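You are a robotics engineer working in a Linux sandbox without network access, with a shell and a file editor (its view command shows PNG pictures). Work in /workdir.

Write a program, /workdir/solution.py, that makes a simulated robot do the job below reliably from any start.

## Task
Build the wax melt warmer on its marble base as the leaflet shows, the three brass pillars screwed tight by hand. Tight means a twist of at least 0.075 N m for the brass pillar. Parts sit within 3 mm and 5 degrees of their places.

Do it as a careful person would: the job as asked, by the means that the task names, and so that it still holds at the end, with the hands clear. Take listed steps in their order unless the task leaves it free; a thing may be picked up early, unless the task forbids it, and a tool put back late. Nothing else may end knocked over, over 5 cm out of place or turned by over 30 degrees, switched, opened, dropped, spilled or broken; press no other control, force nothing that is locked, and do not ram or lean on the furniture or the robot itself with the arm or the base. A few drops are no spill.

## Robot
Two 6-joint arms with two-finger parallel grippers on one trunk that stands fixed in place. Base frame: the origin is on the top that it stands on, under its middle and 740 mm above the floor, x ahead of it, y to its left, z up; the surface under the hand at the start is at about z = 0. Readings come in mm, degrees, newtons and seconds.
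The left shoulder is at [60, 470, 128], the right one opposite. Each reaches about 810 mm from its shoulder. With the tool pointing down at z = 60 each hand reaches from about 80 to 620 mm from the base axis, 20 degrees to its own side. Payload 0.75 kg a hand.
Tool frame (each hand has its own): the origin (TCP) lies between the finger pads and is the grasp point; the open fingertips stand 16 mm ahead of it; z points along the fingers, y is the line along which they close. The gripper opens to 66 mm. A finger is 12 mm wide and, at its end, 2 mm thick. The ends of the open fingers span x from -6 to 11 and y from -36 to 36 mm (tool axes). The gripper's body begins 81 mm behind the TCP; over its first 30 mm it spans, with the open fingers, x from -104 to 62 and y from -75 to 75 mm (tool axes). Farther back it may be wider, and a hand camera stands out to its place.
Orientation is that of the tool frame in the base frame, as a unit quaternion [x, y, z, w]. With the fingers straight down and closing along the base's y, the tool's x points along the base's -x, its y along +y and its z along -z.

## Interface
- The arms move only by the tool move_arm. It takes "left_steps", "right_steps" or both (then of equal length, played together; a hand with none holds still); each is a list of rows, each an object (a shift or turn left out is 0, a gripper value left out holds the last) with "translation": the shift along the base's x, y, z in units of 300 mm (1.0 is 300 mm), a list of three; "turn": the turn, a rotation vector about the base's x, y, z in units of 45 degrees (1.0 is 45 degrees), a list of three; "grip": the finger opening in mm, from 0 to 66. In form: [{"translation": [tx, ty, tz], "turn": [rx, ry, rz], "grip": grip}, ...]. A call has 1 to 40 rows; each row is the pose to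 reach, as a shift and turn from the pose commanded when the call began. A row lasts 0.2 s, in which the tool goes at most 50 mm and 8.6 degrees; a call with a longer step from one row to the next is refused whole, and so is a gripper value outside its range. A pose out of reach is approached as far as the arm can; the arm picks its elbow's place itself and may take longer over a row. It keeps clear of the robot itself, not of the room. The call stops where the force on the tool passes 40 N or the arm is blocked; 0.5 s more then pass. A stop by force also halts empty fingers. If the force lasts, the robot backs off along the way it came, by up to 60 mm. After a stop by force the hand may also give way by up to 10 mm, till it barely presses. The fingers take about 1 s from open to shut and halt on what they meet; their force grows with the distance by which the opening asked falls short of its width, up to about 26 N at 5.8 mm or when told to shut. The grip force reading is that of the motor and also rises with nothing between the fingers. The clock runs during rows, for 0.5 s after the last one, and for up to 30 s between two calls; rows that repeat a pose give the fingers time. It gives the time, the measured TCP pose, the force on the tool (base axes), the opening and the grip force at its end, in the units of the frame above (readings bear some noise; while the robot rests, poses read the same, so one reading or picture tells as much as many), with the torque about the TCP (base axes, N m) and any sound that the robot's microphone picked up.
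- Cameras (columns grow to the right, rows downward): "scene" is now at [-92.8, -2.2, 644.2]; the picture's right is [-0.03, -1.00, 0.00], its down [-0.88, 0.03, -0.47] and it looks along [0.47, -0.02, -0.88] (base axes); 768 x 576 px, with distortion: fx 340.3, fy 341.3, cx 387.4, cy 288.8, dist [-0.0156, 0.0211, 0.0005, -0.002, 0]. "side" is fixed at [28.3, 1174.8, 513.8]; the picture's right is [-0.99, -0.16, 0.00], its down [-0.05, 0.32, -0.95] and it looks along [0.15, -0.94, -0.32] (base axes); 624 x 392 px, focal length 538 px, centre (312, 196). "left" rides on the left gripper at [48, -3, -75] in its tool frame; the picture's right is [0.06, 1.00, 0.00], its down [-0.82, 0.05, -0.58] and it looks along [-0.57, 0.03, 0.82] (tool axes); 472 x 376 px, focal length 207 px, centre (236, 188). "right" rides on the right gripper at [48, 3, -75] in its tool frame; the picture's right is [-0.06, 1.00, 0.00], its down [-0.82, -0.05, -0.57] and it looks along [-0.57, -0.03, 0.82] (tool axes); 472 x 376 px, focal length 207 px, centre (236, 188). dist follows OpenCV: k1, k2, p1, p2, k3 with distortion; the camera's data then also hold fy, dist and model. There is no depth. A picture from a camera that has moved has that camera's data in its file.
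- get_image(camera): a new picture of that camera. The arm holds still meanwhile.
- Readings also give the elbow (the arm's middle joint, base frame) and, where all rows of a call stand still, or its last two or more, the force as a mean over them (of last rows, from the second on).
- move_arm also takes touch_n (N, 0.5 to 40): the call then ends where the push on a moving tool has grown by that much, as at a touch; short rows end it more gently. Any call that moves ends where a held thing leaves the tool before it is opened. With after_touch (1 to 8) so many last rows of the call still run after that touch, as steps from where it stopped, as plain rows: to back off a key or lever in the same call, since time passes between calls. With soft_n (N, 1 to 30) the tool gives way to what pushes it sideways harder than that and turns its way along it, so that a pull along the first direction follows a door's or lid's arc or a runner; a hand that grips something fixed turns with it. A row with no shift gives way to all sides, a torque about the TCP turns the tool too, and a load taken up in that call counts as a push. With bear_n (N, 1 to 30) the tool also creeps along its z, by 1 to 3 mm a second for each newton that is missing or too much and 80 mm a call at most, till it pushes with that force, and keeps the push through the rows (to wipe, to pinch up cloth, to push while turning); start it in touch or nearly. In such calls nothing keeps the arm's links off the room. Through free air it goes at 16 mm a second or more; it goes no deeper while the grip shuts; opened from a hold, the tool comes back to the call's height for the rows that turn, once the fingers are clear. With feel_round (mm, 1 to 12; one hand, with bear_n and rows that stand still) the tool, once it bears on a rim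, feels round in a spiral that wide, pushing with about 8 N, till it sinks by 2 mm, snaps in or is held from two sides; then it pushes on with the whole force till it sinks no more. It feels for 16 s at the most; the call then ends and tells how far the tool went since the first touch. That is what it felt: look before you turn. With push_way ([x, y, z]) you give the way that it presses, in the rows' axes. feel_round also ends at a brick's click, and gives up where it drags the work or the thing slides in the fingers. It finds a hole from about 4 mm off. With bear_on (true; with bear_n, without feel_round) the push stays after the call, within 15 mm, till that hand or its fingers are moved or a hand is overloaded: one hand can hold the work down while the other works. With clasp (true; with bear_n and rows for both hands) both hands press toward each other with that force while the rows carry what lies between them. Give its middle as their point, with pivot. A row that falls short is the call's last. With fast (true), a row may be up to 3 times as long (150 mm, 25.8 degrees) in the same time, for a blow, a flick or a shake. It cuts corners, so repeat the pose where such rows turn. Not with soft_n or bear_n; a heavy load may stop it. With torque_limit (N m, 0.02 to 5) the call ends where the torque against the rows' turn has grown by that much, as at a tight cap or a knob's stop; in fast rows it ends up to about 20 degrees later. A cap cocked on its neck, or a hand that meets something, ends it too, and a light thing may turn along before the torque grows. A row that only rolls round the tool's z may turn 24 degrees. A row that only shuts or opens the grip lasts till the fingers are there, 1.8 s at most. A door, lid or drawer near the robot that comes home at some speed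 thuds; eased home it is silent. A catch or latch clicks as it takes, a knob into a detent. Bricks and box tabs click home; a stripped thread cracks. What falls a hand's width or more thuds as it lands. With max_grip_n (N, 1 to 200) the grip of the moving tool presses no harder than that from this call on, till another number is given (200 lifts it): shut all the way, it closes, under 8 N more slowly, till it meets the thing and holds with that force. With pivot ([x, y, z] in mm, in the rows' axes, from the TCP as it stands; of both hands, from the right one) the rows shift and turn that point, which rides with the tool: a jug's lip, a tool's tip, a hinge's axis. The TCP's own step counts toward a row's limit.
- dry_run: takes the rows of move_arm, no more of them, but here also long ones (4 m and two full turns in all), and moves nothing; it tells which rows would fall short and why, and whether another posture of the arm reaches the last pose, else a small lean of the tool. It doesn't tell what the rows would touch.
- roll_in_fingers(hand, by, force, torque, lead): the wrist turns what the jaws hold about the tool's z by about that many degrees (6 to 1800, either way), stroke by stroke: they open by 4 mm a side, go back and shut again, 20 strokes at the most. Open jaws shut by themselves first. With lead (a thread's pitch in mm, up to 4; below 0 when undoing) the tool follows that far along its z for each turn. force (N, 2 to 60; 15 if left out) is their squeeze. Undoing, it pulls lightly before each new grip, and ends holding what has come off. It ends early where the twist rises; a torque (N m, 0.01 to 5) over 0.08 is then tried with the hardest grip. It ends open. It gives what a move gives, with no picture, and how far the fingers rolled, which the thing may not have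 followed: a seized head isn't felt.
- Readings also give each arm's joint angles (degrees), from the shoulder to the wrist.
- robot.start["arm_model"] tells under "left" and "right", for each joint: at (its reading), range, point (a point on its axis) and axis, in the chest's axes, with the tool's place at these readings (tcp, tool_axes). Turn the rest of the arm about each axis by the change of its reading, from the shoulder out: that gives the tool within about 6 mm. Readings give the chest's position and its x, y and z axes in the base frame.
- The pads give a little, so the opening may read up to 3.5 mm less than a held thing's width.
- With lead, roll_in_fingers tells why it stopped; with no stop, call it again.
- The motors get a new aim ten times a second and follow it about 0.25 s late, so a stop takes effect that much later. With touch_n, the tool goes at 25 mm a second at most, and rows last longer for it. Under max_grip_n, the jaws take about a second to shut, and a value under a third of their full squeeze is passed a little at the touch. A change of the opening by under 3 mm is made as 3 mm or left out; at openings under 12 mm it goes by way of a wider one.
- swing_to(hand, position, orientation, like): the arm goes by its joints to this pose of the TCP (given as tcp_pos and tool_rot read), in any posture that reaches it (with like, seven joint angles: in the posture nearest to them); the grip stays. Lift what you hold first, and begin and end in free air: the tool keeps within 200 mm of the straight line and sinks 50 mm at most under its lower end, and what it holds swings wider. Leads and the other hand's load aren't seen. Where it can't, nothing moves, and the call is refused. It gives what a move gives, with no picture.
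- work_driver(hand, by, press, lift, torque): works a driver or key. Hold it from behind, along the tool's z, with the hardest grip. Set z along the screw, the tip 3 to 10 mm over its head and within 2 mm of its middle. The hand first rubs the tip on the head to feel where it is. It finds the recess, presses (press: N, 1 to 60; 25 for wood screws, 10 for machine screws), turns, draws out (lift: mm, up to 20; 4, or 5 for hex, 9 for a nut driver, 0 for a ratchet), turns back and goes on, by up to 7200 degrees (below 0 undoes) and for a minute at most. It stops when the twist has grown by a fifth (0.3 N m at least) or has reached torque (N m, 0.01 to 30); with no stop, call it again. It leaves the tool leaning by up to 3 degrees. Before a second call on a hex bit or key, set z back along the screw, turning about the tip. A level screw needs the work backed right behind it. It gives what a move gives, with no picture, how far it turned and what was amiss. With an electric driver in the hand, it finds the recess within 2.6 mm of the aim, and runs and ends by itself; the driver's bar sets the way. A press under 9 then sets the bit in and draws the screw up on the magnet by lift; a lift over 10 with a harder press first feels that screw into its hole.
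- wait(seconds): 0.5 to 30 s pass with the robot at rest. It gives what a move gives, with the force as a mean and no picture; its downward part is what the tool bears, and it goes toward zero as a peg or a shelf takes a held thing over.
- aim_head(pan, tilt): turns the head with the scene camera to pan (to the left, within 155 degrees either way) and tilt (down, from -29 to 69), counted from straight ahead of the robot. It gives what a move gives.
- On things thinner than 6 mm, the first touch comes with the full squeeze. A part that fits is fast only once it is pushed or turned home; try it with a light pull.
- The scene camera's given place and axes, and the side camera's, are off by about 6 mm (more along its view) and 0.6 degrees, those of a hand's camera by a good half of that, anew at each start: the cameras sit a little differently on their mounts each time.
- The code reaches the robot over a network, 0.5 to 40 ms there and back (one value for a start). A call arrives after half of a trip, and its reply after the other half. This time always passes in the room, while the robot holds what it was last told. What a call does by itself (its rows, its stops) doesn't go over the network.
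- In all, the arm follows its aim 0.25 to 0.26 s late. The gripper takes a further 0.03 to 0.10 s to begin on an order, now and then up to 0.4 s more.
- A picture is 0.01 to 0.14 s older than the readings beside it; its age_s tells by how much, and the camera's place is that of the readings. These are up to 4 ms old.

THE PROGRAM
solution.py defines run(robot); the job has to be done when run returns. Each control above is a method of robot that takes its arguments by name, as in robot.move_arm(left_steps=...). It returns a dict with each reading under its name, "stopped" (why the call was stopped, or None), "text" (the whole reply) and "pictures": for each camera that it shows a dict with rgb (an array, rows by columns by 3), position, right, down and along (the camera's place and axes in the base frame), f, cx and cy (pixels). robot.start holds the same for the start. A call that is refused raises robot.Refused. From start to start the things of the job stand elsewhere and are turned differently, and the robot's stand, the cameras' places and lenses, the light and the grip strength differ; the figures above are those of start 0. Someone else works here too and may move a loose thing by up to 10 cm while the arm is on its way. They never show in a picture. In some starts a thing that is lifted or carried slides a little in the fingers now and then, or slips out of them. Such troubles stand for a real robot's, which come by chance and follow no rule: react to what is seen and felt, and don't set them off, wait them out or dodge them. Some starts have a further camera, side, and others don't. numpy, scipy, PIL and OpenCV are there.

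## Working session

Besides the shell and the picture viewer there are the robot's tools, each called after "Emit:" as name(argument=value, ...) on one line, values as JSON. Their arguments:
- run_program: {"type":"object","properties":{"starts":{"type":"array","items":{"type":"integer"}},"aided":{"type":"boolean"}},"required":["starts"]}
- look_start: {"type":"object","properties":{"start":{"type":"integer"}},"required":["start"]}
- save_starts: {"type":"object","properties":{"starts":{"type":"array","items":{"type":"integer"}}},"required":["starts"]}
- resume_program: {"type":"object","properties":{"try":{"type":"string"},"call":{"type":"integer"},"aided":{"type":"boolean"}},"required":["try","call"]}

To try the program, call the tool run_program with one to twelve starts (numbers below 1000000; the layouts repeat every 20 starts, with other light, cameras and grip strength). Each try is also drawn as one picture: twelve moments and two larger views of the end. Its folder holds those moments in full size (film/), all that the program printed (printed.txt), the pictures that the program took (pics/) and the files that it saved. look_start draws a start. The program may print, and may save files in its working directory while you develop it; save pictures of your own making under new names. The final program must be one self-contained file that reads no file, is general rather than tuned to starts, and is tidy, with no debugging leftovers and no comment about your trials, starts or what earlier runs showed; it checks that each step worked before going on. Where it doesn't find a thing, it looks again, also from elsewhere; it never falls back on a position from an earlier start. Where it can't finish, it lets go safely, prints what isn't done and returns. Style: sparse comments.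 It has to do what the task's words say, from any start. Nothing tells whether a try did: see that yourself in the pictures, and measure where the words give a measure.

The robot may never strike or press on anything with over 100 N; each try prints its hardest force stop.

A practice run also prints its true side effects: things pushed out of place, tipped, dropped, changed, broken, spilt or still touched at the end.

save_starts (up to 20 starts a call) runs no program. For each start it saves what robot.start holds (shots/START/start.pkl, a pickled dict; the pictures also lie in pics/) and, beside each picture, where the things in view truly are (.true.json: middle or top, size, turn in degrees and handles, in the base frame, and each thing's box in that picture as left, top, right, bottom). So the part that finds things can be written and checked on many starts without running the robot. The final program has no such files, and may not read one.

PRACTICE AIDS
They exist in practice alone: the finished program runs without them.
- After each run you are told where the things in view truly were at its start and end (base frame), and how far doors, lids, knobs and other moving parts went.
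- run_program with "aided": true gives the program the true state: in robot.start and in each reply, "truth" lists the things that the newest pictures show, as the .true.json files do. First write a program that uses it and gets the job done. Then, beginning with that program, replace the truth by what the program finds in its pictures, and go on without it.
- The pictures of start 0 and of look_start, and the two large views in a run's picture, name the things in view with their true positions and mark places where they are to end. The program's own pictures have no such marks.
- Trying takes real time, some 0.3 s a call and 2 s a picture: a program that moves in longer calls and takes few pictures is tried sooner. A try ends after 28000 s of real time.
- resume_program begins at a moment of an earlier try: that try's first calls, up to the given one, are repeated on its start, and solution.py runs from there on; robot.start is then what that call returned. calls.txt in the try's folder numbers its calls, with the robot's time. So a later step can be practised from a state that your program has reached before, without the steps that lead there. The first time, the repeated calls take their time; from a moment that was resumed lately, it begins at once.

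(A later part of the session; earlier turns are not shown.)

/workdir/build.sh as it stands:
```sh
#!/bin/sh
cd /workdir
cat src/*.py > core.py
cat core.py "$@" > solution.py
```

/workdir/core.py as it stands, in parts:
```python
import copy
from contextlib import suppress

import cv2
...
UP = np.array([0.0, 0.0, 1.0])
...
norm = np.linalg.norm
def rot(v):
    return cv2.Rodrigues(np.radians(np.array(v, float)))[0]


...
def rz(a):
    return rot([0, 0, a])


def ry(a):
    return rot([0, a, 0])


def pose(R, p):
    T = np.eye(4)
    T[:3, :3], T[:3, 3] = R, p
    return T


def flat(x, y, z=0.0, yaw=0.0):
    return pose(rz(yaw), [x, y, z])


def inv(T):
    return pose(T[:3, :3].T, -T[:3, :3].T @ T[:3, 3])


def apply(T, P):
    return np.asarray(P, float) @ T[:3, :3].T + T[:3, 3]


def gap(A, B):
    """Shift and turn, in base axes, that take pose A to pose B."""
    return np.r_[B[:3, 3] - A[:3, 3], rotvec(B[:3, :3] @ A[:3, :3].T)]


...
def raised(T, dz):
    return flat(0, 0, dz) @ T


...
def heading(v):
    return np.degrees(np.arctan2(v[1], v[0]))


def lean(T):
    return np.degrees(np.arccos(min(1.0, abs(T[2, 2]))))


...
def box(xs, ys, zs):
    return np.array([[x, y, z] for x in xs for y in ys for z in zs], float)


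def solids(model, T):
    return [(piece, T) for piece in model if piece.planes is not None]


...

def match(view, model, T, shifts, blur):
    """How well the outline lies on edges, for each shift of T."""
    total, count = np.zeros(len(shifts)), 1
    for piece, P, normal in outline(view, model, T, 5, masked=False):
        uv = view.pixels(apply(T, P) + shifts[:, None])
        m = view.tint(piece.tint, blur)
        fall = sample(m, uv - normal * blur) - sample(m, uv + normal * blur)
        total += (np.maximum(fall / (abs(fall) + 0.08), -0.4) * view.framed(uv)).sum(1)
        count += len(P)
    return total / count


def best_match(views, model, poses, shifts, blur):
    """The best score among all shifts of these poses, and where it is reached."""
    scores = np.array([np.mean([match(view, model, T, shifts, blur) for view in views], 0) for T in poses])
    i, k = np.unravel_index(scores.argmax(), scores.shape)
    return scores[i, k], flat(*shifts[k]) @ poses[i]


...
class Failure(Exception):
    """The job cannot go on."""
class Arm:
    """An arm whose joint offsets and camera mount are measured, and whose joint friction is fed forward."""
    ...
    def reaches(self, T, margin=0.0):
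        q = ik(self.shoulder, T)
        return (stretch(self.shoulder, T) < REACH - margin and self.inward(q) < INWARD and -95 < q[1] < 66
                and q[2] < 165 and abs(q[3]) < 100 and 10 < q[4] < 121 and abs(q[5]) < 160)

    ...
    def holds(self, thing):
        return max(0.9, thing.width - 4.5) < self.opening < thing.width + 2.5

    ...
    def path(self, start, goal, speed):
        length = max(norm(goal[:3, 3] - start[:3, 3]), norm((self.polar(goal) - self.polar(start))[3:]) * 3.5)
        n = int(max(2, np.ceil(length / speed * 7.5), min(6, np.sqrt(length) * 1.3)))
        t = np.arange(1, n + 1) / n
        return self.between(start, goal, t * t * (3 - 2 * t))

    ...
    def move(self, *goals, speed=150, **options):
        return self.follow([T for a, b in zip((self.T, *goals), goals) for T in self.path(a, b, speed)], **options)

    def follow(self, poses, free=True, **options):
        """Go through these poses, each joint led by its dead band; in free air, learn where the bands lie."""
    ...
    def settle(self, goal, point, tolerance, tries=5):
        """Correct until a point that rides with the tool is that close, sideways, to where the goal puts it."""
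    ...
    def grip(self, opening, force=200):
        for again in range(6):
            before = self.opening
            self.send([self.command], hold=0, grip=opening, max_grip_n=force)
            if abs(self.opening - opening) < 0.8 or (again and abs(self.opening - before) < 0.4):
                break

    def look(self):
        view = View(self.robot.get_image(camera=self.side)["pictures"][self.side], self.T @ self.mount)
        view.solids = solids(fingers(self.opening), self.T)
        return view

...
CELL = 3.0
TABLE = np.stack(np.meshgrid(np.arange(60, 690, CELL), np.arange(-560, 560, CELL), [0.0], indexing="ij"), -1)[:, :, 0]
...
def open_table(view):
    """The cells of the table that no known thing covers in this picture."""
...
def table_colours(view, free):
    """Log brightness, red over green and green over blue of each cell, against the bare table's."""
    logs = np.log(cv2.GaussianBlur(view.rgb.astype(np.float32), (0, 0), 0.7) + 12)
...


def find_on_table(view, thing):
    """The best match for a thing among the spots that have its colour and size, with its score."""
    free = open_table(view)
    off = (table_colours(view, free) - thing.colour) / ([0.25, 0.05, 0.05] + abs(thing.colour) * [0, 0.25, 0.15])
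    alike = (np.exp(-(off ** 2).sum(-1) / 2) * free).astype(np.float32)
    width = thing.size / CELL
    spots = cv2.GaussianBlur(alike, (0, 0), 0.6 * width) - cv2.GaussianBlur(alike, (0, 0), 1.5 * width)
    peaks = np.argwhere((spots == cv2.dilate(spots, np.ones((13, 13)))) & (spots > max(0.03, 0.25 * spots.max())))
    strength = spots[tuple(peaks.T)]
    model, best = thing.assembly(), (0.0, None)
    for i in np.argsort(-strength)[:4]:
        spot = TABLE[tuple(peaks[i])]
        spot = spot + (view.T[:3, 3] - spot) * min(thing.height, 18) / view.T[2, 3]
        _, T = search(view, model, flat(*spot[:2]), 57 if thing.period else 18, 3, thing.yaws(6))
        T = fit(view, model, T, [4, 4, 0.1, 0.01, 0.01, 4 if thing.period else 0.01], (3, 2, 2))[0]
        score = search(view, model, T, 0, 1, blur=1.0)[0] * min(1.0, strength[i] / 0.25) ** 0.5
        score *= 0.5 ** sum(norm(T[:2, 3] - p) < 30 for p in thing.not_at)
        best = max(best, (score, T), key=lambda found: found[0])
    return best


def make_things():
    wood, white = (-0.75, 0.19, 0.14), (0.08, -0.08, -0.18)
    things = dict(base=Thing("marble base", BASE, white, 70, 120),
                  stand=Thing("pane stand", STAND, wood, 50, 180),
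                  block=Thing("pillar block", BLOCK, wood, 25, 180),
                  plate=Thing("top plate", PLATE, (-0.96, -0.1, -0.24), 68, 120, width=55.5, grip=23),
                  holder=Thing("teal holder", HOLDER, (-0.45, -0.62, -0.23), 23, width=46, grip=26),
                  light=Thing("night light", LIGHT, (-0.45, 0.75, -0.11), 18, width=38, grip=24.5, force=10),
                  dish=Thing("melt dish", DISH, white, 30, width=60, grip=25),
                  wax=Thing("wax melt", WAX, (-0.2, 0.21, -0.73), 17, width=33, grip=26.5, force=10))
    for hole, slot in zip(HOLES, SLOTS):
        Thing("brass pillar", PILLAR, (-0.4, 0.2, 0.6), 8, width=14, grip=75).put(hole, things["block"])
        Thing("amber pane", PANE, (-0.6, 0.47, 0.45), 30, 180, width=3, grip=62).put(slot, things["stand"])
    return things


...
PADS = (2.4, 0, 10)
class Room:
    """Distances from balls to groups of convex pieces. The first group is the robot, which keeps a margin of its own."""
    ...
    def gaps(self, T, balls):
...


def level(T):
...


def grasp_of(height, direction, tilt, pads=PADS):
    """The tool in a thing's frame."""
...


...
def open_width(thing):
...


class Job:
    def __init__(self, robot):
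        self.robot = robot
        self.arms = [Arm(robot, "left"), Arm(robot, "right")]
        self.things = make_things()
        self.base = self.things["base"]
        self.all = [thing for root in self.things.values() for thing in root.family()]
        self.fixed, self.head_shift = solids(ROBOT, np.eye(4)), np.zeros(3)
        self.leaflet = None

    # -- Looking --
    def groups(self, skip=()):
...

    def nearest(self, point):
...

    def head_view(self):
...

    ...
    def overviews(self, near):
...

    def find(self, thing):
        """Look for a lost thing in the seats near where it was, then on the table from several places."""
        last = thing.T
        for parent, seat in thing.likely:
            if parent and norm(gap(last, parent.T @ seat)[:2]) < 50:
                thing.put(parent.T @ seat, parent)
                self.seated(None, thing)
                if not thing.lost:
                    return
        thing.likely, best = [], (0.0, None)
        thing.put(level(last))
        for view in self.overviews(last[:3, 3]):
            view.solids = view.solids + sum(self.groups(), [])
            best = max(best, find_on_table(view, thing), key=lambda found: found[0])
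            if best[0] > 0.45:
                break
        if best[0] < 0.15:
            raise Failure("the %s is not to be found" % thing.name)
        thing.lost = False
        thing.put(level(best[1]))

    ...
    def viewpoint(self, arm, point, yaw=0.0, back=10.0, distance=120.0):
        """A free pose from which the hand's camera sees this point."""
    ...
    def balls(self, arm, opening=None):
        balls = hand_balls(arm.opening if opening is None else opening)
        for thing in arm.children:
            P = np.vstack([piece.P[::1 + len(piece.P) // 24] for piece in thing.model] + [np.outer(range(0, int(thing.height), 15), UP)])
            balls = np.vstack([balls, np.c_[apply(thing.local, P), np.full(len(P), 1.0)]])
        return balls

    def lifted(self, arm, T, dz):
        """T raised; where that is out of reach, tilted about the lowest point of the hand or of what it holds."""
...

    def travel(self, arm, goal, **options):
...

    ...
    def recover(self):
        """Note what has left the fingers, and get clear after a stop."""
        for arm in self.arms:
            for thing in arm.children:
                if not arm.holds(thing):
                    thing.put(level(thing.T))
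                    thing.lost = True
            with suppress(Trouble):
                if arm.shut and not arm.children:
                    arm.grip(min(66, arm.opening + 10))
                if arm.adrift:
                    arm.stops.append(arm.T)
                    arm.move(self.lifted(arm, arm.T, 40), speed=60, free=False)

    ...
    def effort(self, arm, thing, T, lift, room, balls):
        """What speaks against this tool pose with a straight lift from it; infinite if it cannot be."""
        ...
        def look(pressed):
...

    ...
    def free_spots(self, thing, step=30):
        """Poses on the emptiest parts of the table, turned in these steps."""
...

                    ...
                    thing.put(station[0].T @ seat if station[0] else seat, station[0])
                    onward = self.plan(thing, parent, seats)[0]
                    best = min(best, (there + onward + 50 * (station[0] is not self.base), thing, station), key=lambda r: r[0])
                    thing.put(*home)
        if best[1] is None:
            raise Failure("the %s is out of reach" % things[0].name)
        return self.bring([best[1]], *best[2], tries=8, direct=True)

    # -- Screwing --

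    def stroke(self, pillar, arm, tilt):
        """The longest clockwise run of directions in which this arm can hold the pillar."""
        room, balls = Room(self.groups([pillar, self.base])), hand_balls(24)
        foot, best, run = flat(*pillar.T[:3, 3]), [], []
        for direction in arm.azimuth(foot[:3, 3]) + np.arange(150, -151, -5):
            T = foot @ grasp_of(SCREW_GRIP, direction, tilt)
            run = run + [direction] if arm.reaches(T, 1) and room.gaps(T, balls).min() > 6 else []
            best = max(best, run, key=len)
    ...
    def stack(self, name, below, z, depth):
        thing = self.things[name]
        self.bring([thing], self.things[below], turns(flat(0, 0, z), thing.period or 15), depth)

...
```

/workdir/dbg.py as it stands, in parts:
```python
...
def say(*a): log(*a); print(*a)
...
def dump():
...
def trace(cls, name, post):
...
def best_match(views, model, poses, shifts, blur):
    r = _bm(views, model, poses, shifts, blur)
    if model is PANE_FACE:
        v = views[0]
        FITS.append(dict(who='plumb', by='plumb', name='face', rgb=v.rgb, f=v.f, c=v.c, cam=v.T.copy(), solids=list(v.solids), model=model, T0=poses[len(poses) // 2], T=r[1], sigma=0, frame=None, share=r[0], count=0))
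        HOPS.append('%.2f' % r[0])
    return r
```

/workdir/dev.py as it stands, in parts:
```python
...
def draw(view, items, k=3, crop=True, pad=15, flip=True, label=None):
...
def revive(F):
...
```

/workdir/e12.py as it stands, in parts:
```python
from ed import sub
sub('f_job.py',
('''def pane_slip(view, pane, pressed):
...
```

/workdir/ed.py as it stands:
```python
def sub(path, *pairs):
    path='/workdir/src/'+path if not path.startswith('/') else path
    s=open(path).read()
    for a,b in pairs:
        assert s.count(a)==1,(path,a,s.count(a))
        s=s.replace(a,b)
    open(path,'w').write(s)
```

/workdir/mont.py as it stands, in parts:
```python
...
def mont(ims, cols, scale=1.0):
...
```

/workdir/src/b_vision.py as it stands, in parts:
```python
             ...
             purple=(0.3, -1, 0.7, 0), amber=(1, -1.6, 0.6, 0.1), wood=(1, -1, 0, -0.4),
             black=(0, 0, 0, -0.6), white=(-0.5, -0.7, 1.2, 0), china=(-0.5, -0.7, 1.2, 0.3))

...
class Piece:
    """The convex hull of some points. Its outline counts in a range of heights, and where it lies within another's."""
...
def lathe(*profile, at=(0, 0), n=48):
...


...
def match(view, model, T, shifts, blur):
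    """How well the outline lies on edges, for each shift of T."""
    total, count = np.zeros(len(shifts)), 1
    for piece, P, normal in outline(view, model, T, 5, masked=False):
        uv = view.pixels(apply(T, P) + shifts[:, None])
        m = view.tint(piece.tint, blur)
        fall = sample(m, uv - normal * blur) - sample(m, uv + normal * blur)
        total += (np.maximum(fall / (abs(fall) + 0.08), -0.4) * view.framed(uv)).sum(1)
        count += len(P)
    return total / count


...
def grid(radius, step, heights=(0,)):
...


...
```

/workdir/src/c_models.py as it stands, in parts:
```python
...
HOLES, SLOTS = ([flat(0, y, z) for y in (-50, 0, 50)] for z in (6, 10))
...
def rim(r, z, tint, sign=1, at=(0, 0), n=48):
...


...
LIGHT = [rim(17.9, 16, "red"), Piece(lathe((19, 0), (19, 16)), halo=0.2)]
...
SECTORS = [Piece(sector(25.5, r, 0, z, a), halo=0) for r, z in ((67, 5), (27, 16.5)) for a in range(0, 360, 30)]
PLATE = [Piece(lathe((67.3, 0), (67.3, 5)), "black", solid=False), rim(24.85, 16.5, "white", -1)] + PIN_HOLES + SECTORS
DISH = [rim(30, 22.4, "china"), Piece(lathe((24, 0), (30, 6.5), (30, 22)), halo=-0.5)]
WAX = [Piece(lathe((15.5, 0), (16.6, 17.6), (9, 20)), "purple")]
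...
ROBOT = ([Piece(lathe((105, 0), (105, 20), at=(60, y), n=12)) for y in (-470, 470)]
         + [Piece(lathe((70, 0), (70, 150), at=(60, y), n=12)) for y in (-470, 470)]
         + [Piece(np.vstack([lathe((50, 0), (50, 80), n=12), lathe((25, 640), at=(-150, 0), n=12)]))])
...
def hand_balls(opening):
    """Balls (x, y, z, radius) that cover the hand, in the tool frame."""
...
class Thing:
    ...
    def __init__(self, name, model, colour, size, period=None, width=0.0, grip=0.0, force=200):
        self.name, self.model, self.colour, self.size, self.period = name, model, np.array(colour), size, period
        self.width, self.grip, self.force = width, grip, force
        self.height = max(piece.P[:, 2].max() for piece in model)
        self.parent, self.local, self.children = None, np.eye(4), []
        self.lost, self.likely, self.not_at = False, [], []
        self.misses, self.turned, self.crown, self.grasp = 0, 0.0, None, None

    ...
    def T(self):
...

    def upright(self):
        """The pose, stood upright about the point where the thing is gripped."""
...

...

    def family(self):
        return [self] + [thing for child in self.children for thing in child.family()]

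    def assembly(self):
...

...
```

View /workdir/v/a.png

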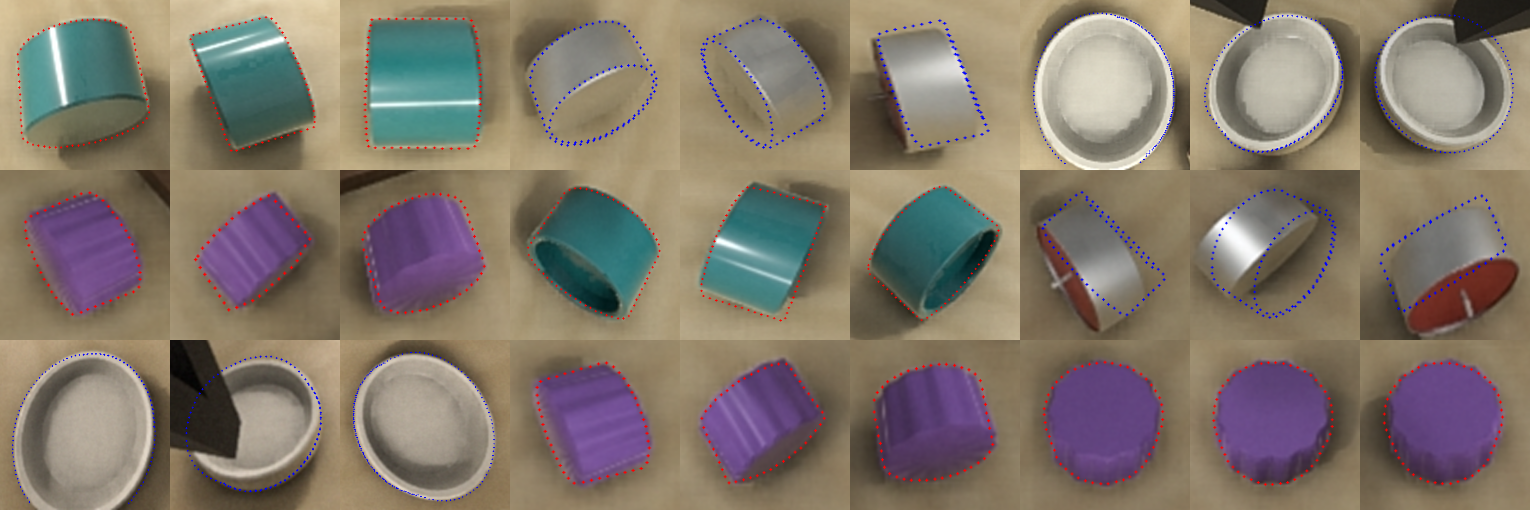

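```bash
cd /workdir && cat > /tmp/e.py <<'EOF'
from ed import sub
sub('b_vision.py',
('china=(-0.5, -0.7, 1.2, 0.3))','china=(-0.5, -0.7, 1.2, 0.3), any=(-0.5, -0.7, 1.2, 0.5))'),
('''        total += (np.maximum(fall''','''        fall = abs(fall) if piece.tint == "any" else fall
        total += (np.maximum(fall'''))
EOF
python3 /tmp/e.py; ./build.sh dbg.py
cat > t61.py <<'EOF'
from dev import *
BODY={'teal holder':[Piece(lathe((23,0),(23,26)),'teal',halo=0.2),rim(21.5,0,'teal',-1),rim(19,26,'any')],
      'night light':[rim(17.9,16,'red'),Piece(lathe((19,0),(19,16)),'white',halo=0.2),rim(19,0,'any'),rim(19,16,'any')],
      'melt dish':[rim(30,22.4,'china'),rim(27,22.4,'any'),Piece(lathe((24,0),(30,6.5),(30,22)),'china',halo=-0.5)],
      'wax melt':WAX}
H={'teal holder':26,'night light':16,'melt dish':22.4,'wax melt':20}
def attitudes(point,h,step):
    return [pose(rz(a)@ry(t),point)@flat(0,0,-h/2) for t in range(0,181,step) for a in np.arange(0,360,360/max(1,round(360/step*np.sin(np.radians(t)))))]
def locate(views,body,h,point,keep=6):
    found=[best_match(views,body,[T],grid(16,4,range(-12,13,4)),3) for T in attitudes(point,h,30)]
    mid=flat(0,0,h/2)
    for turn,step,blur,keep in ((12,2,2,8),(5,1,1.2,3)):
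        found=[best_match(views,body,[T@mid@pose(rot(r),[0,0,0])@inv(mid) for r in grid(turn,turn)],grid(2*step,step,np.arange(-2,3)*step),blur) for _,T in sorted(found,key=lambda f:-f[0])[:keep]]
    return max(found,key=lambda f:f[0])
if __name__=='__main__':
  ims=[]; rng=np.random.default_rng(0)
  for r,idx in (('3',(1,5,9,13)),('8',(1,5,9,13,18))):
    S=revive(pickle.load(open(f'runs/031_start{r}/shots.pkl','rb')))
    for i in idx:
        e=S[i]; n=e['name']; views=[S[i+k]['view'] for k in range(3)]; h=H[n]
        tr=[t for t in e['truth'] if n.split()[-1] in t['name'] and n.split()[0] in t['name']][0]
        t=time.time(); s,T=locate(views,BODY[n],h,np.array(tr['centre'])+[-6 if r=='3' else 4,0,0]+rng.uniform(-8,8,3))
        flip=T@flat(0,0,h)@pose(ry(180),[0,0,0])
        s2=best_match(views,BODY[n],[flip],grid(1,1,(-1,0,1)),1.2)[0]
        print(r,n,'%.2f flipped %.2f'%(s,s2),apply(T,UP*h/2)-tr['centre'],T[:3,2],e['T'][:3,2],tr['tilt'],'%.1fs'%(time.time()-t))
        for v in views:
            v.solids=[]; ims.append(cv2.resize(draw(v,[(BODY[n],T)],k=2.5,pad=10),(170,170)))
  cv2.imwrite('v/a.png',mont(ims,9,1))
EOF
python3 t61.py
```

```text
3 teal holder 0.48 flipped 0.42 [-5.81  0.32 -1.34] [0.21 0.98 0.  ] [ 0.26  0.97 -0.  ] 90 2.3s
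3 night light 0.37 flipped 0.33 [-4.74 -0.99  0.6 ] [ 0.69 -0.65  0.31] [ 0.7  -0.71 -0.  ] 90 3.0s
3 melt dish 0.61 flipped 0.32 [-5.29  2.67  8.7 ] [-0.27 -0.29 -0.92] [ 0.5  -0.87 -0.  ] 0 2.8s
3 wax melt 0.69 flipped 0.68 [-9.04  3.05 -0.96] [0.   1.   0.09] [-0.01  1.    0.01] 87 0.6s
8 teal holder 0.53 flipped 0.34 [ 4.72 -0.46 -2.33] [ 0.22  0.97 -0.09] [ 0.26  0.97 -0.  ] 90 2.6s
8 night light 0.46 flipped 0.38 [ 5.81 -1.19  0.66] [0.29 0.96 0.  ] [ 0.26  0.97 -0.01] 90 3.2s
8 melt dish 0.58 flipped 0.39 [ 3.8  -0.24  6.45] [ 0.12  0.09 -0.99] [0.86 0.51 0.  ] 0 3.5s
8 wax melt 0.68 flipped 0.65 [2.99 3.73 1.36] [0.29 0.96 0.  ] [0.26 0.97 0.  ] 87 1.1s
8 wax melt 0.72 flipped 0.72 [ 2.85  2.14 -0.04] [ 0.  0. -1.] [ 0.  0. -1.] 180 1.1s
```

View /workdir/v/a.png

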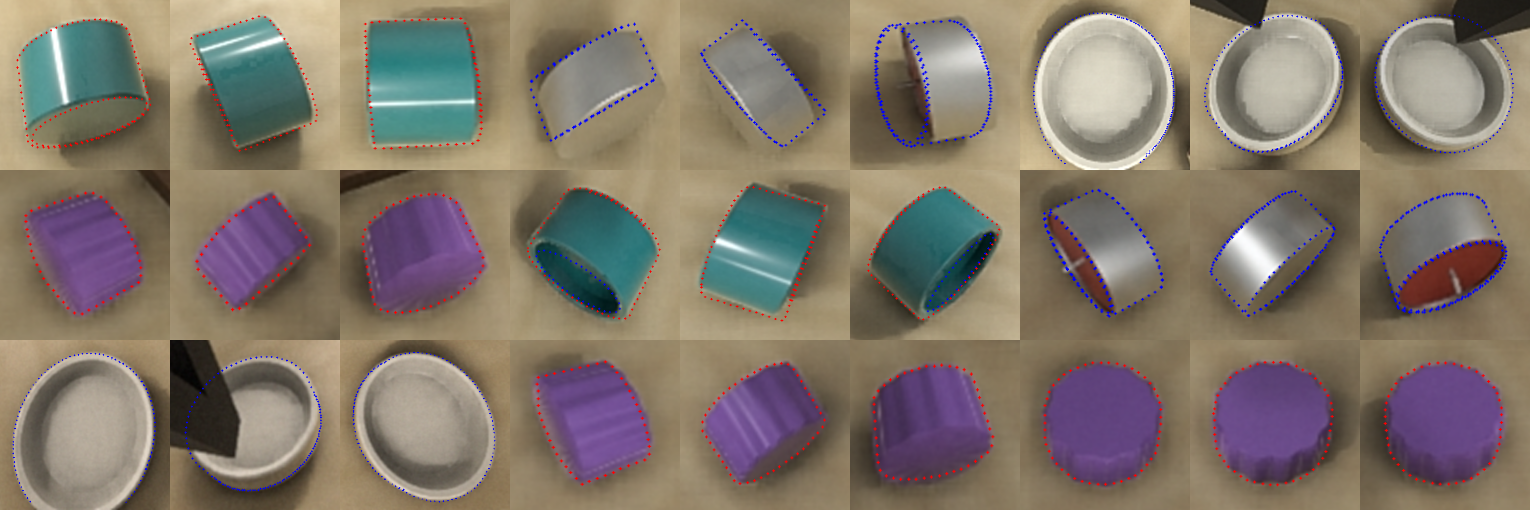

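```bash
cd /workdir && cat > /tmp/e.py <<'EOF'
from ed import sub
sub('b_vision.py',
('''def match(view, model, T, shifts, blur):
    """How well the outline lies on edges, for each shift of T."""
    total, count = np.zeros(len(shifts)), 1
''','''def match(view, model, T, shifts, blur, count):
    """How well the outline lies on edges, for each shift of T. Starting from a high count favours long outlines."""
    total = np.zeros(len(shifts))
'''),
('def best_match(views, model, poses, shifts, blur):','def best_match(views, model, poses, shifts, blur, count=1):'),
('match(view, model, T, shifts, blur) for view','match(view, model, T, shifts, blur, count) for view'))
sub('c_models.py',
('''BLOCK = ''','''BODIES = dict(holder=[Piece(lathe((23, 0), (23, 26)), "teal", halo=0.2), rim(21.5, 0, "teal", -1), rim(19, 26, "any")],
              light=[Piece(LIGHT[1].P, "white", halo=0.2), LIGHT[0], rim(19, 0, "any"), rim(19, 16, "any")],
              dish=[Piece(DISH[1].P, "china", halo=-0.5), DISH[0], rim(27, 22.4, "any")],
              plate=PLATE[:2] + SECTORS[:12] + [Piece(lathe((27.75, 5), (27.75, 16.5)), "any", halo=-3, heights=(6, 20))], wax=WAX)
BLOCK = '''),
('''        self.lost, self.likely, self.not_at = False, [], []
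''','''        self.body, self.lost, self.fell, self.likely, self.not_at = None, False, False, [], []
'''))
sub('e_scene.py',
('''def find_on_table(view, thing):''','''def blobs(marks, size):
    """The strongest patches of about this radius among the table's cells, as (strength, point)."""
    marks, width = marks.astype(np.float32), size / CELL
    spots = cv2.GaussianBlur(marks, (0, 0), 0.6 * width) - cv2.GaussianBlur(marks, (0, 0), 1.5 * width)
    peaks = (spots == cv2.dilate(spots, np.ones((13, 13)))) & (spots > max(0.03, 0.25 * spots.max()))
    return sorted(zip(spots[peaks], TABLE[peaks]), key=lambda blob: -blob[0])[:4]


def arrivals(view, before, size):
    """Patches where something that is not the bare table has come since the picture before."""
    free = open_table(view)
    now, then = (table_colours(v, free) * [1, 2, 2] for v in (view, before))
    return blobs(np.clip(np.minimum(norm(now - then, axis=-1), norm(now, axis=-1)) / 0.2 - 0.3, 0, 1), size)


def find_on_table(view, thing):'''),
('''    alike = (np.exp(-(off ** 2).sum(-1) / 2) * free).astype(np.float32)
    width = thing.size / CELL
    spots = cv2.GaussianBlur(alike, (0, 0), 0.6 * width) - cv2.GaussianBlur(alike, (0, 0), 1.5 * width)
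    peaks = np.argwhere((spots == cv2.dilate(spots, np.ones((13, 13)))) & (spots > max(0.03, 0.25 * spots.max())))
    strength = spots[tuple(peaks.T)]
    model, best = thing.assembly(), (0.0, None)
    for i in np.argsort(-strength)[:4]:
        spot = TABLE[tuple(peaks[i])]
''','''    model, best = thing.assembly(), (0.0, None)
    for strength, spot in blobs(np.exp(-(off ** 2).sum(-1) / 2) * free, thing.size):
'''),
('strength[i] / 0.25','strength / 0.25'),
('''def make_things():''','''def locate(views, thing, points, room):
    """The best (score, pose) for a round thing that rests, in any attitude, near one of these points."""
    middle, hull = flat(0, 0, thing.height / 2), np.c_[thing.hull(), np.zeros(len(thing.hull()))]

    def rated(poses, shifts, blur):
        score, T = best_match(views, thing.body, poses, shifts, blur, 30)
        support = min(room.gaps(T, hull).min(), apply(T, hull[:, :3])[:, 2].min())
        return score - 0.008 * max(0, abs(support) - 2 * blur), T

    centre = points.mean(0)
    shifts = np.unique(np.round(((points - centre)[:, None] + grid(16, 4, (-4, 0, 4))).reshape(-1, 3) / 4), axis=0) * 4
    found = [rated([pose(rz(a) @ ry(tilt), centre) @ inv(middle)], shifts, 3) for tilt in range(0, 181, 30)
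             for a in np.linspace(0, 360, max(1, round(12 * np.sin(np.radians(tilt)))), endpoint=False)]
    for keep, turn, step, blur in ((8, 12, 2, 2), (4, 6, 1.5, 1.5), (2, 3, 1, 1.2)):
        found = [rated([T @ middle @ pose(rot(r), [0, 0, 0]) @ inv(middle) for r in grid(turn, turn)],
                       grid(2 * step, step, np.arange(-2, 3) * step), blur)
                 for _, T in sorted(found, key=lambda f: -f[0])[:keep]]
    return max(found, key=lambda f: f[0])


def make_things():'''),
('''    for hole, slot in zip(HOLES, SLOTS):''','''    for name, body in BODIES.items():
        things[name].body = body
    for hole, slot in zip(HOLES, SLOTS):'''))
sub('c_models.py',
('''    def family(self):''','''    def hull(self):
        return np.vstack([piece.P[::1 + len(piece.P) // 24] for piece in self.model] + [np.outer(range(0, int(self.height), 15), UP)])

    def family(self):'''))
sub('f_job.py',
('''            P = np.vstack([piece.P[::1 + len(piece.P) // 24] for piece in thing.model] + [np.outer(range(0, int(thing.height), 15), UP)])
            balls = np.vstack([balls, np.c_[apply(thing.local, P), np.full(len(P), 1.0)]])
''','''            P = apply(thing.local, thing.hull())
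            balls = np.vstack([balls, np.c_[P, np.ones(len(P))]])
'''),
('        self.leaflet = None\n','        self.leaflet, self.before = None, None\n'),
('''        last = thing.T
        for parent, seat in thing.likely:''','''        last = thing.T
        if thing.body and self.before and (thing.fell or len(thing.not_at) > 2):
            return self.rescue(thing)
        for parent, seat in thing.likely:'''),
('''                    thing.put(level(thing.T))
                    thing.lost = True
''','''                    thing.put(level(thing.T))
                    thing.lost = thing.fell = True
'''),
('''        thing = self.things[name]
''','''        thing, self.before = self.things[name], self.head_view()
'''),
('''    # -- Screwing --
''','''    # -- Picking up what has fallen --

    def suspects(self, thing):
        """Lines of sight, as (eye, point on the table), on which a fallen thing may lie."""
        for n, view in enumerate(self.overviews(thing.T[:3, 3])):
            eye, view.solids = view.T[:3, 3], view.solids + sum(self.groups(), [])
            if n == 0:
                yield from ((eye, point) for strength, point in arrivals(view, self.before, thing.size) if strength > 0.1)
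            score, T = find_on_table(view, thing)
            if score > 0.12:
                yield eye, T[:3, 3] + (T[:3, 3] - eye) * 15 / (eye[2] - 15) + UP * (15 + 225 / (eye[2] - 15))

    def examine(self, thing):
        """Find a fallen thing, on the table or on other things, by looking from three sides."""
        room, best = Room(self.groups()), (0.0, None)
        for eye, foot in self.suspects(thing):
            points = np.array([p for z in range(8, 180, 6) for p in [foot + (eye - foot) * z / eye[2]]
                               if z < 27 or 0 < room.gaps(flat(*p), np.zeros((1, 4)))[2:].min() < 25])
            for _ in range(2):
                aim, views = points.mean(0), []
                arm = self.nearest(aim)
                for yaw in (115, 0, -115):
                    self.travel(arm, self.viewpoint(arm, aim, yaw, 30, 45 + thing.size + np.ptp(points[:, 2]) / 2), grip=66)
                    views.append(arm.look())
                score, T = locate(views, thing, points, room)
                points = apply(T, [UP * thing.height / 2])
                if norm(points[0] - aim) < 20:
                    break
            best = max(best, (score, T), key=lambda found: found[0])
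            if score > 0.22:
                break
        if best[0] < 0.14:
            raise Failure("the %s is not to be found" % thing.name)
        thing.put(best[1])

    def righting(self, thing):
        """The best (effort, arm, tool where it takes, tool where it sets down) to turn a thing toward upright."""
        room, balls = Room(self.groups([thing])), hand_balls(open_width(thing)) - [0, 0, 0, 4]
        axis, held, tilts = thing.T[:3, 2], thing.parent, (0, 15, -15, 30, -30, 40, -40, 50)
        point = apply(thing.T, UP * (thing.grip - 10 if axis[2] > 0.7 else thing.height / 2))
        directions = range(0, 360, 15) if abs(axis[2]) > 0.94 else heading(axis) + np.array([0, 15, -15, 180, 195, 165])
        spots, best = self.free_spots(thing), (np.inf, None, None, None)
        for arm in [held] if held else self.arms:
            def rated(poses):
                return [(self.effort(arm, thing, T, 22, room, balls) + 0.2 * lean(T), T) for T in poses]

            takes = [(0, arm.T)] if held else rated(flat(*point) @ grasp_of(10, d, tilt) for d in directions for tilt in tilts)
            puts = [min(rated(spot @ grasp_of(30, 0, tilt) for spot in spots), key=lambda r: r[0]) for tilt in tilts]
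            for (a, P), (b, Q) in itertools.product(takes, puts):
                T = Q @ inv(P) @ thing.T
                askew = np.degrees(np.arccos(np.clip(T[2, 2], -1, 1))) + 100 * abs(P[:3, 1] @ axis)
                if a + b + 2 * askew < best[0]:
                    best = (a + b + 2 * askew, arm, P, raised(Q, -apply(T, thing.hull())[:, 2].min()))
        return best

    def rescue(self, thing):
        """Stand a fallen thing on the table, with a quarter turn at a time if it has tumbled."""
        for _ in range(6):
            if not thing.parent:
                self.examine(thing)
                if thing.T[2, 2] > 0.96 and thing.T[2, 3] < 5:
                    thing.lost, thing.fell, thing.likely, thing.not_at = False, False, [], []
                    return thing.put(level(thing.T))
            _, arm, take, put = self.righting(thing)
            if arm is None or (thing.model is PLATE and thing.T[2, 2] < 0.3):
                break
            if not thing.parent:
                self.travel(arm, self.lifted(arm, take, 45), grip=open_width(thing))
                seen = best_match([arm.look()], thing.body, [thing.T], grid(6, 1), 1.5)[1]
                take = seen @ inv(thing.T) @ take
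                arm.move(raised(take, 10), take, speed=60)
                arm.settle(take, apply(take, PADS), 1.0, 3)
                arm.grip(0, thing.force)
                thing.put(seen, arm)
                if not arm.holds(thing):
                    arm.grip(open_width(thing))
                arm.move(self.lifted(arm, arm.T, 35), speed=50, free=False)
            if arm.holds(thing) and arm.shut:
                self.travel(arm, raised(put, 22))
                arm.move(raised(put, -3), speed=30, free=False)
                arm.grip(min(66, thing.width + 8))
                arm.move(self.lifted(arm, arm.T, 55), speed=60)
            thing.put(level(thing.T))
        raise Failure("the fallen %s cannot be stood up" % thing.name)

    # -- Screwing --
'''))
sub('a_kin.py',('import copy\n','import copy\nimport itertools\n'))
EOF
python3 /tmp/e.py; sed -i 's/def best_match(views, model, poses, shifts, blur):/def best_match(views, model, poses, shifts, blur, count=1):/; s/_bm(views, model, poses, shifts, blur)/_bm(views, model, poses, shifts, blur, count)/' dbg.py; ./build.sh dbg.py
cat > t61.py <<'EOF'
from dev import *
import core
TH=make_things(); N={t.name:t for t in TH.values()}
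room=Room([solids(ROBOT,np.eye(4))])
if __name__=='__main__':
  ims=[]; rng=np.random.default_rng(0)
  for r,idx in (('3',(1,5,9,13)),('8',(1,5,9,13,18))):
    S=revive(pickle.load(open(f'runs/031_start{r}/shots.pkl','rb')))
    for i in idx:
        e=S[i]; n=e['name']; views=[S[i+k]['view'] for k in range(3)]; th=N[n]; h=th.height
        tr=[t for t in e['truth'] if n.split()[-1] in t['name'] and n.split()[0] in t['name']][0]
        c=np.array(tr['centre'])+[-6 if r=='3' else 4,0,0]+rng.uniform(-6,6,3); c[2]=0
        pts=np.array([c+[0,0,z] for z in (8,14,20,26)])
        t=time.time(); s,T=locate(views,th,pts,room); t=time.time()-t
        others=[round(locate(views,o,pts,room)[0],2) for o in TH.values() if o.body and o is not th]
        head=[x for x in S[i:] if x['tag']=='head'][0]['view']; prev=[x for x in S[:i] if x['tag'][:4]=='head'][-1]['view']
        print(r,n,'%.2f'%s,apply(T,UP*h/2)-tr['centre'],T[:3,2],e['T'][:3,2],tr['tilt'],'%.1fs'%t,np.array(others),[(round(float(a),2),int(norm(p[:2]-c[:2]))) for a,p in arrivals(head,prev,th.size)])
EOF
python3 t61.py
```

```text
3 teal holder 0.30 [-6.36  0.24 -2.5 ] [ 0.26  0.96 -0.05] [ 0.26  0.97 -0.  ] 90 2.2s [0.03 0.23 0.24 0.03] [(0.56, 10), (0.18, 536)]
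3 night light 0.26 [-5.3  -1.74  0.  ] [ 0.7  -0.64  0.31] [ 0.7  -0.71 -0.  ] 90 2.9s [0.   0.08 0.14 0.09] [(0.52, 17), (0.15, 271)]
3 melt dish 0.50 [-6.72  0.75 -0.5 ] [ 0.05 -0.05  1.  ] [ 0.5  -0.87 -0.  ] 0 3.2s [0.11 0.15 0.16 0.06] [(0.57, 5)]
3 wax melt 0.34 [-9.28  3.79  0.  ] [0.   0.99 0.1 ] [-0.01  1.    0.01] 87 0.9s [0.09 0.1  0.37 0.2 ] [(0.45, 16), (0.13, 93)]
8 teal holder 0.28 [ 2.79 -3.6  -9.  ] [0.1  0.31 0.95] [ 0.26  0.97 -0.  ] 90 2.6s [0.02 0.32 0.18 0.02] [(0.57, 6), (0.15, 346)]
8 night light 0.34 [ 5.11 -1.14  1.  ] [0.26 0.97 0.  ] [ 0.26  0.97 -0.01] 90 2.8s [-0.02  0.1   0.17  0.12] [(0.52, 20), (0.28, 213), (0.28, 174), (0.27, 175)]
8 melt dish 0.45 [ 3.6  -0.43 -1.  ] [0.1  0.1  0.99] [0.86 0.51 0.  ] 0 2.9s [-0.02  0.16  0.22  0.06] [(0.57, 8)]
8 wax melt 0.35 [3.49 4.05 1.5 ] [0.26 0.96 0.05] [0.26 0.97 0.  ] 87 0.7s [0.02 0.07 0.37 0.16] [(0.54, 15)]
8 wax melt 0.37 [2.38 2.6  0.5 ] [ 0.  0. -1.] [ 0.  0. -1.] 180 0.6s [0.05 0.06 0.35 0.16] [(0.44, 7), (0.16, 115), (0.11, 585)]
```

```bash
cd /workdir && cat > t62.py <<'EOF'
from t61 import *
S=revive(pickle.load(open('runs/031_start8/shots.pkl','rb')))
views=[S[1+k]['view'] for k in range(3)]; th=TH['holder']
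tr=[t for t in S[1]['truth'] if 'holder' in t['name']][0]; c=np.array(tr['centre'])+[4.7,0,-2]
mid=flat(0,0,13)
for blur in (3,2,1.5,1.2):
  out=[]
  for a,t in ((75,90),(60,90),(90,90),(72,18),(0,0)):
    s,T=best_match(views,th.body,[pose(rz(a)@ry(t),c)@inv(mid)],grid(12,2,range(-12,9,2)),blur,30)
    out.append('%.2f %s'%(s,apply(T,UP*13)-c))
  print(blur,out)
for p in th.body: print(p.tint,p.sign,best_match(views,[p,Piece(th.body[0].P,halo=0.2)] if p.planes is None else [p],[pose(rz(75)@ry(90),c)@inv(mid)],grid(2,1,range(-2,3)),1.5)[0])
EOF
python3 t62.py
```

```text
3 ['0.39 [0. 0. 0.]', '0.40 [0. 0. 0.]', '0.35 [0. 0. 0.]', '0.45 [-2. -4. -6.]', '0.43 [-2. -2. -6.]']
2 ['0.37 [0. 0. 0.]', '0.35 [ 0.  0. -2.]', '0.30 [0. 0. 0.]', '0.39 [-2. -4. -8.]', '0.36 [-2. -2. -6.]']
1.5 ['0.35 [0. 0. 0.]', '0.31 [ 0. -2. -4.]', '0.27 [0. 0. 0.]', '0.34 [-2. -4. -8.]', '0.31 [-2. -2. -6.]']
1.2 ['0.33 [0. 0. 0.]', '0.28 [ 0. -2. -4.]', '0.24 [0. 0. 0.]', '0.30 [-2. -4. -6.]', '0.28 [ 0. -2. -6.]']
teal 1 0.6773381290443176
teal -1 -0.20442351815561768
any 1 0.36035207907358807
```

```bash
cd /workdir && cat > /tmp/e.py <<'EOF'
from ed import sub
sub('c_models.py',
('Piece(lathe((23, 0), (23, 26)), "teal", halo=0.2), rim(21.5, 0, "teal", -1)','Piece(lathe((23, 0), (23, 26)), "teal", halo=1), rim(21, 0, "teal", -1)'))
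sub('e_scene.py',
('''    centre = points.mean(0)
    shifts = np.unique(np.round(((points - centre)[:, None] + grid(16, 4, (-4, 0, 4))).reshape(-1, 3) / 4), axis=0) * 4
    found = [rated([pose(rz(a) @ ry(tilt), centre) @ inv(middle)], shifts, 3) for tilt in range(0, 181, 30)
             for a in np.linspace(0, 360, max(1, round(12 * np.sin(np.radians(tilt)))), endpoint=False)]
    for keep, turn, step, blur in ((8, 12, 2, 2), (4, 6, 1.5, 1.5), (2, 3, 1, 1.2)):
        found = [rated([T @ middle @ pose(rot(r), [0, 0, 0]) @ inv(middle) for r in grid(turn, turn)],
                       grid(2 * step, step, np.arange(-2, 3) * step), blur)
                 for _, T in sorted(found, key=lambda f: -f[0])[:keep]]
    return max(found, key=lambda f: f[0])
''','''    def attitudes(point, tilts, count):
        return [pose(rz(a) @ ry(tilt), point) @ inv(middle) for tilt in tilts
                for a in np.linspace(0, 360, max(1, round(count * np.sin(np.radians(tilt)))), endpoint=False)]

    def refined(found, stages, free):
        for keep, turn, step, blur in stages:
            spins = [pose(rot(r), [0, 0, 0]) for r in (box(*[(-turn, 0, turn)] * 2, [0]) if free else box((-turn, 0, turn), [0], [0]))]
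            found = [rated([T @ middle @ spin @ inv(middle) for spin in spins if free or not spin[1, 2] or abs(T[2, 2]) < 0.5],
                           grid(2 * step, step, np.arange(-2, 3) * step), blur)
                     for _, T in sorted(found, key=lambda f: -f[0])[:keep]]
        return max(found, key=lambda f: f[0])

    lying = [raised(T, -apply(T, hull[:, :3])[:, 2].min()) for T in attitudes(points[0], (0, 90, 180), 24)]
    best = refined([rated([T], grid(27, 3), 2) for T in lying], [(4, 6, 1, 1.2)], False)
    if min(room.gaps(flat(*p), np.zeros((1, 4))).min() for p in points) < thing.size + 10:
        centre = points.mean(0)
        shifts = np.unique(np.round(((points - centre)[:, None] + grid(16, 4, (-4, 0, 4))).reshape(-1, 3) / 4), axis=0) * 4
        score, T = refined([rated([T], shifts, 2.5) for T in attitudes(centre, range(0, 181, 30), 12)],
                           [(12, 10, 2, 2), (5, 6, 1.5, 1.5), (2, 3, 1, 1.2)], True)
        best = max(best, (score - 0.02, T), key=lambda f: f[0])
    return best
'''))
sub('f_job.py',('self.viewpoint(arm, aim, yaw, 30, 45 + thing.size + np.ptp(points[:, 2]) / 2)','self.viewpoint(arm, aim, yaw, 65, 35 + thing.size + np.ptp(points[:, 2]) / 3)'))
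EOF
python3 /tmp/e.py
cat > xdrop.py <<'EOF'

import gzip
RNG, DROPPED, EXAMS = None, {}, []
DROPS = dict(holder=2, light=2, plate=1, dish=1, wax=2)
_mv = Arm.move
def _drop(self, *goals, **k):
    global RNG
    t = self.children[0] if self.children else None
    if t and t.body and sys._getframe(1).f_code.co_name == 'cross' and sys._getframe(3).f_code.co_name == 'place':
        key = [n for n, b in BODIES.items() if b is t.body][0]
        RNG = RNG or np.random.default_rng(int(abs(t.T[0, 3] * 1000)))
        if DROPPED.get(key, 0) < DROPS[key]:
            DROPPED[key] = DROPPED.get(key, 0) + 1
            poses = [T for a, b in zip((self.T, *goals), goals) for T in self.path(a, b, k['speed'])]
            far = np.array([norm(gap(T, goals[-1])[:2]) for T in poses])
            i = int(np.argmax(far <= (RNG.uniform(15, 100) if RNG.random() < 0.5 else RNG.uniform(0.1, 1) * far[0]))); i = max(i, 2)
            self.follow(poses[:i + 1]); tilt = 0
            if RNG.random() < 0.5 and key != 'plate':
                tilt = RNG.uniform(30, 50); T = raised(self.T, 25) @ pose(ry(-tilt), [0, 0, 0])
                if self.reaches(T): _mv(self, T)
                else: tilt = 0
            say('DROP', key, t.T[:3, 3].round(), 'to go %d' % far[i], 'tilt %d' % tilt)
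            self.grip(66); _mv(self, raised(self.T, 35)); self.grip(0)
            return _mv(self, *goals[-2:], **k)
    return _mv(self, *goals, **k)
Arm.move = _drop
_loc = locate
def locate(views, thing, points, room):
    r = _loc(views, thing, points, room); J = sys._getframe(1).f_locals['self']
    tr = [t for t in J.robot.last.get('truth') or [] if all(w in t['name'] for w in thing.name.split())]
    c = apply(r[1], UP * thing.height / 2)
    say('  EXAM', len(EXAMS), thing.name.split()[-1], '%.2f' % r[0], c.round(), 'tilt %d' % np.degrees(np.arccos(np.clip(r[1][2, 2], -1, 1))), [((np.array(t['centre']) + J.head_shift * 0 - c).round(), t['tilt']) for t in tr])
    EXAMS.append(dict(name=thing.name, points=points, room=room.__dict__, truth=tr, T=r[1], score=r[0], views=[dict(rgb=v.rgb, f=v.f, c=v.c, cam=v.T.copy(), solids=[(dict(p.__dict__), T) for p, T in v.solids], model=[]) for v in views]))
    pickle.dump(EXAMS, gzip.open('exams.pkl.gz', 'wb', 1))
    return r
def _rt(J, r, thing):
    if r[1]: say('  RIGHT', '%d' % r[0], r[1].side[0], 'tilts %d %d' % (lean(r[2]), lean(r[3])))
trace(Job, 'righting', _rt)
EOF
./build.sh dbg.py xdrop.py; python3 t61.py
```

```text
3 teal holder 0.36 [-6.36  0.24 -0.97] [0.26 0.97 0.  ] [ 0.26  0.97 -0.  ] 90 0.3s [0.1  0.23 0.25 0.03] [(0.56, 10), (0.18, 536)]
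3 night light 0.25 [-8.8   1.76  0.03] [ 0.71 -0.71  0.  ] [ 0.7  -0.71 -0.  ] 90 0.5s [0.08 0.1  0.14 0.1 ] [(0.52, 17), (0.15, 271)]
3 melt dish 0.50 [-6.72  0.75 -0.8 ] [0. 0. 1.] [ 0.5  -0.87 -0.  ] 0 0.5s [0.08 0.13 0.18 0.06] [(0.57, 5)]
3 wax melt 0.34 [-9.78  3.79  0.48] [0. 1. 0.] [-0.01  1.    0.01] 87 0.2s [0.1  0.13 0.38 0.19] [(0.45, 16), (0.13, 93)]
8 teal holder 0.38 [ 5.29  0.4  -1.97] [0.26 0.97 0.  ] [ 0.26  0.97 -0.  ] 90 0.3s [0.1  0.25 0.25 0.03] [(0.57, 6), (0.15, 346)]
8 night light 0.34 [ 6.11 -1.64  0.03] [0.26 0.97 0.  ] [ 0.26  0.97 -0.01] 90 0.5s [0.09 0.11 0.16 0.14] [(0.52, 20), (0.28, 213), (0.28, 174), (0.27, 175)]
8 melt dish 0.46 [ 3.6   0.07 -0.8 ] [0. 0. 1.] [0.86 0.51 0.  ] 0 0.9s [0.09 0.14 0.2  0.05] [(0.57, 8)]
8 wax melt 0.34 [3.49 3.05 0.48] [0.26 0.97 0.  ] [0.26 0.97 0.  ] 87 0.3s [0.09 0.13 0.38 0.16] [(0.54, 15)]
8 wax melt 0.37 [2.38 2.6  0.  ] [0. 0. 1.] [ 0.  0. -1.] 180 0.3s [0.1  0.13 0.38 0.18] [(0.44, 7), (0.16, 115), (0.11, 585)]
```

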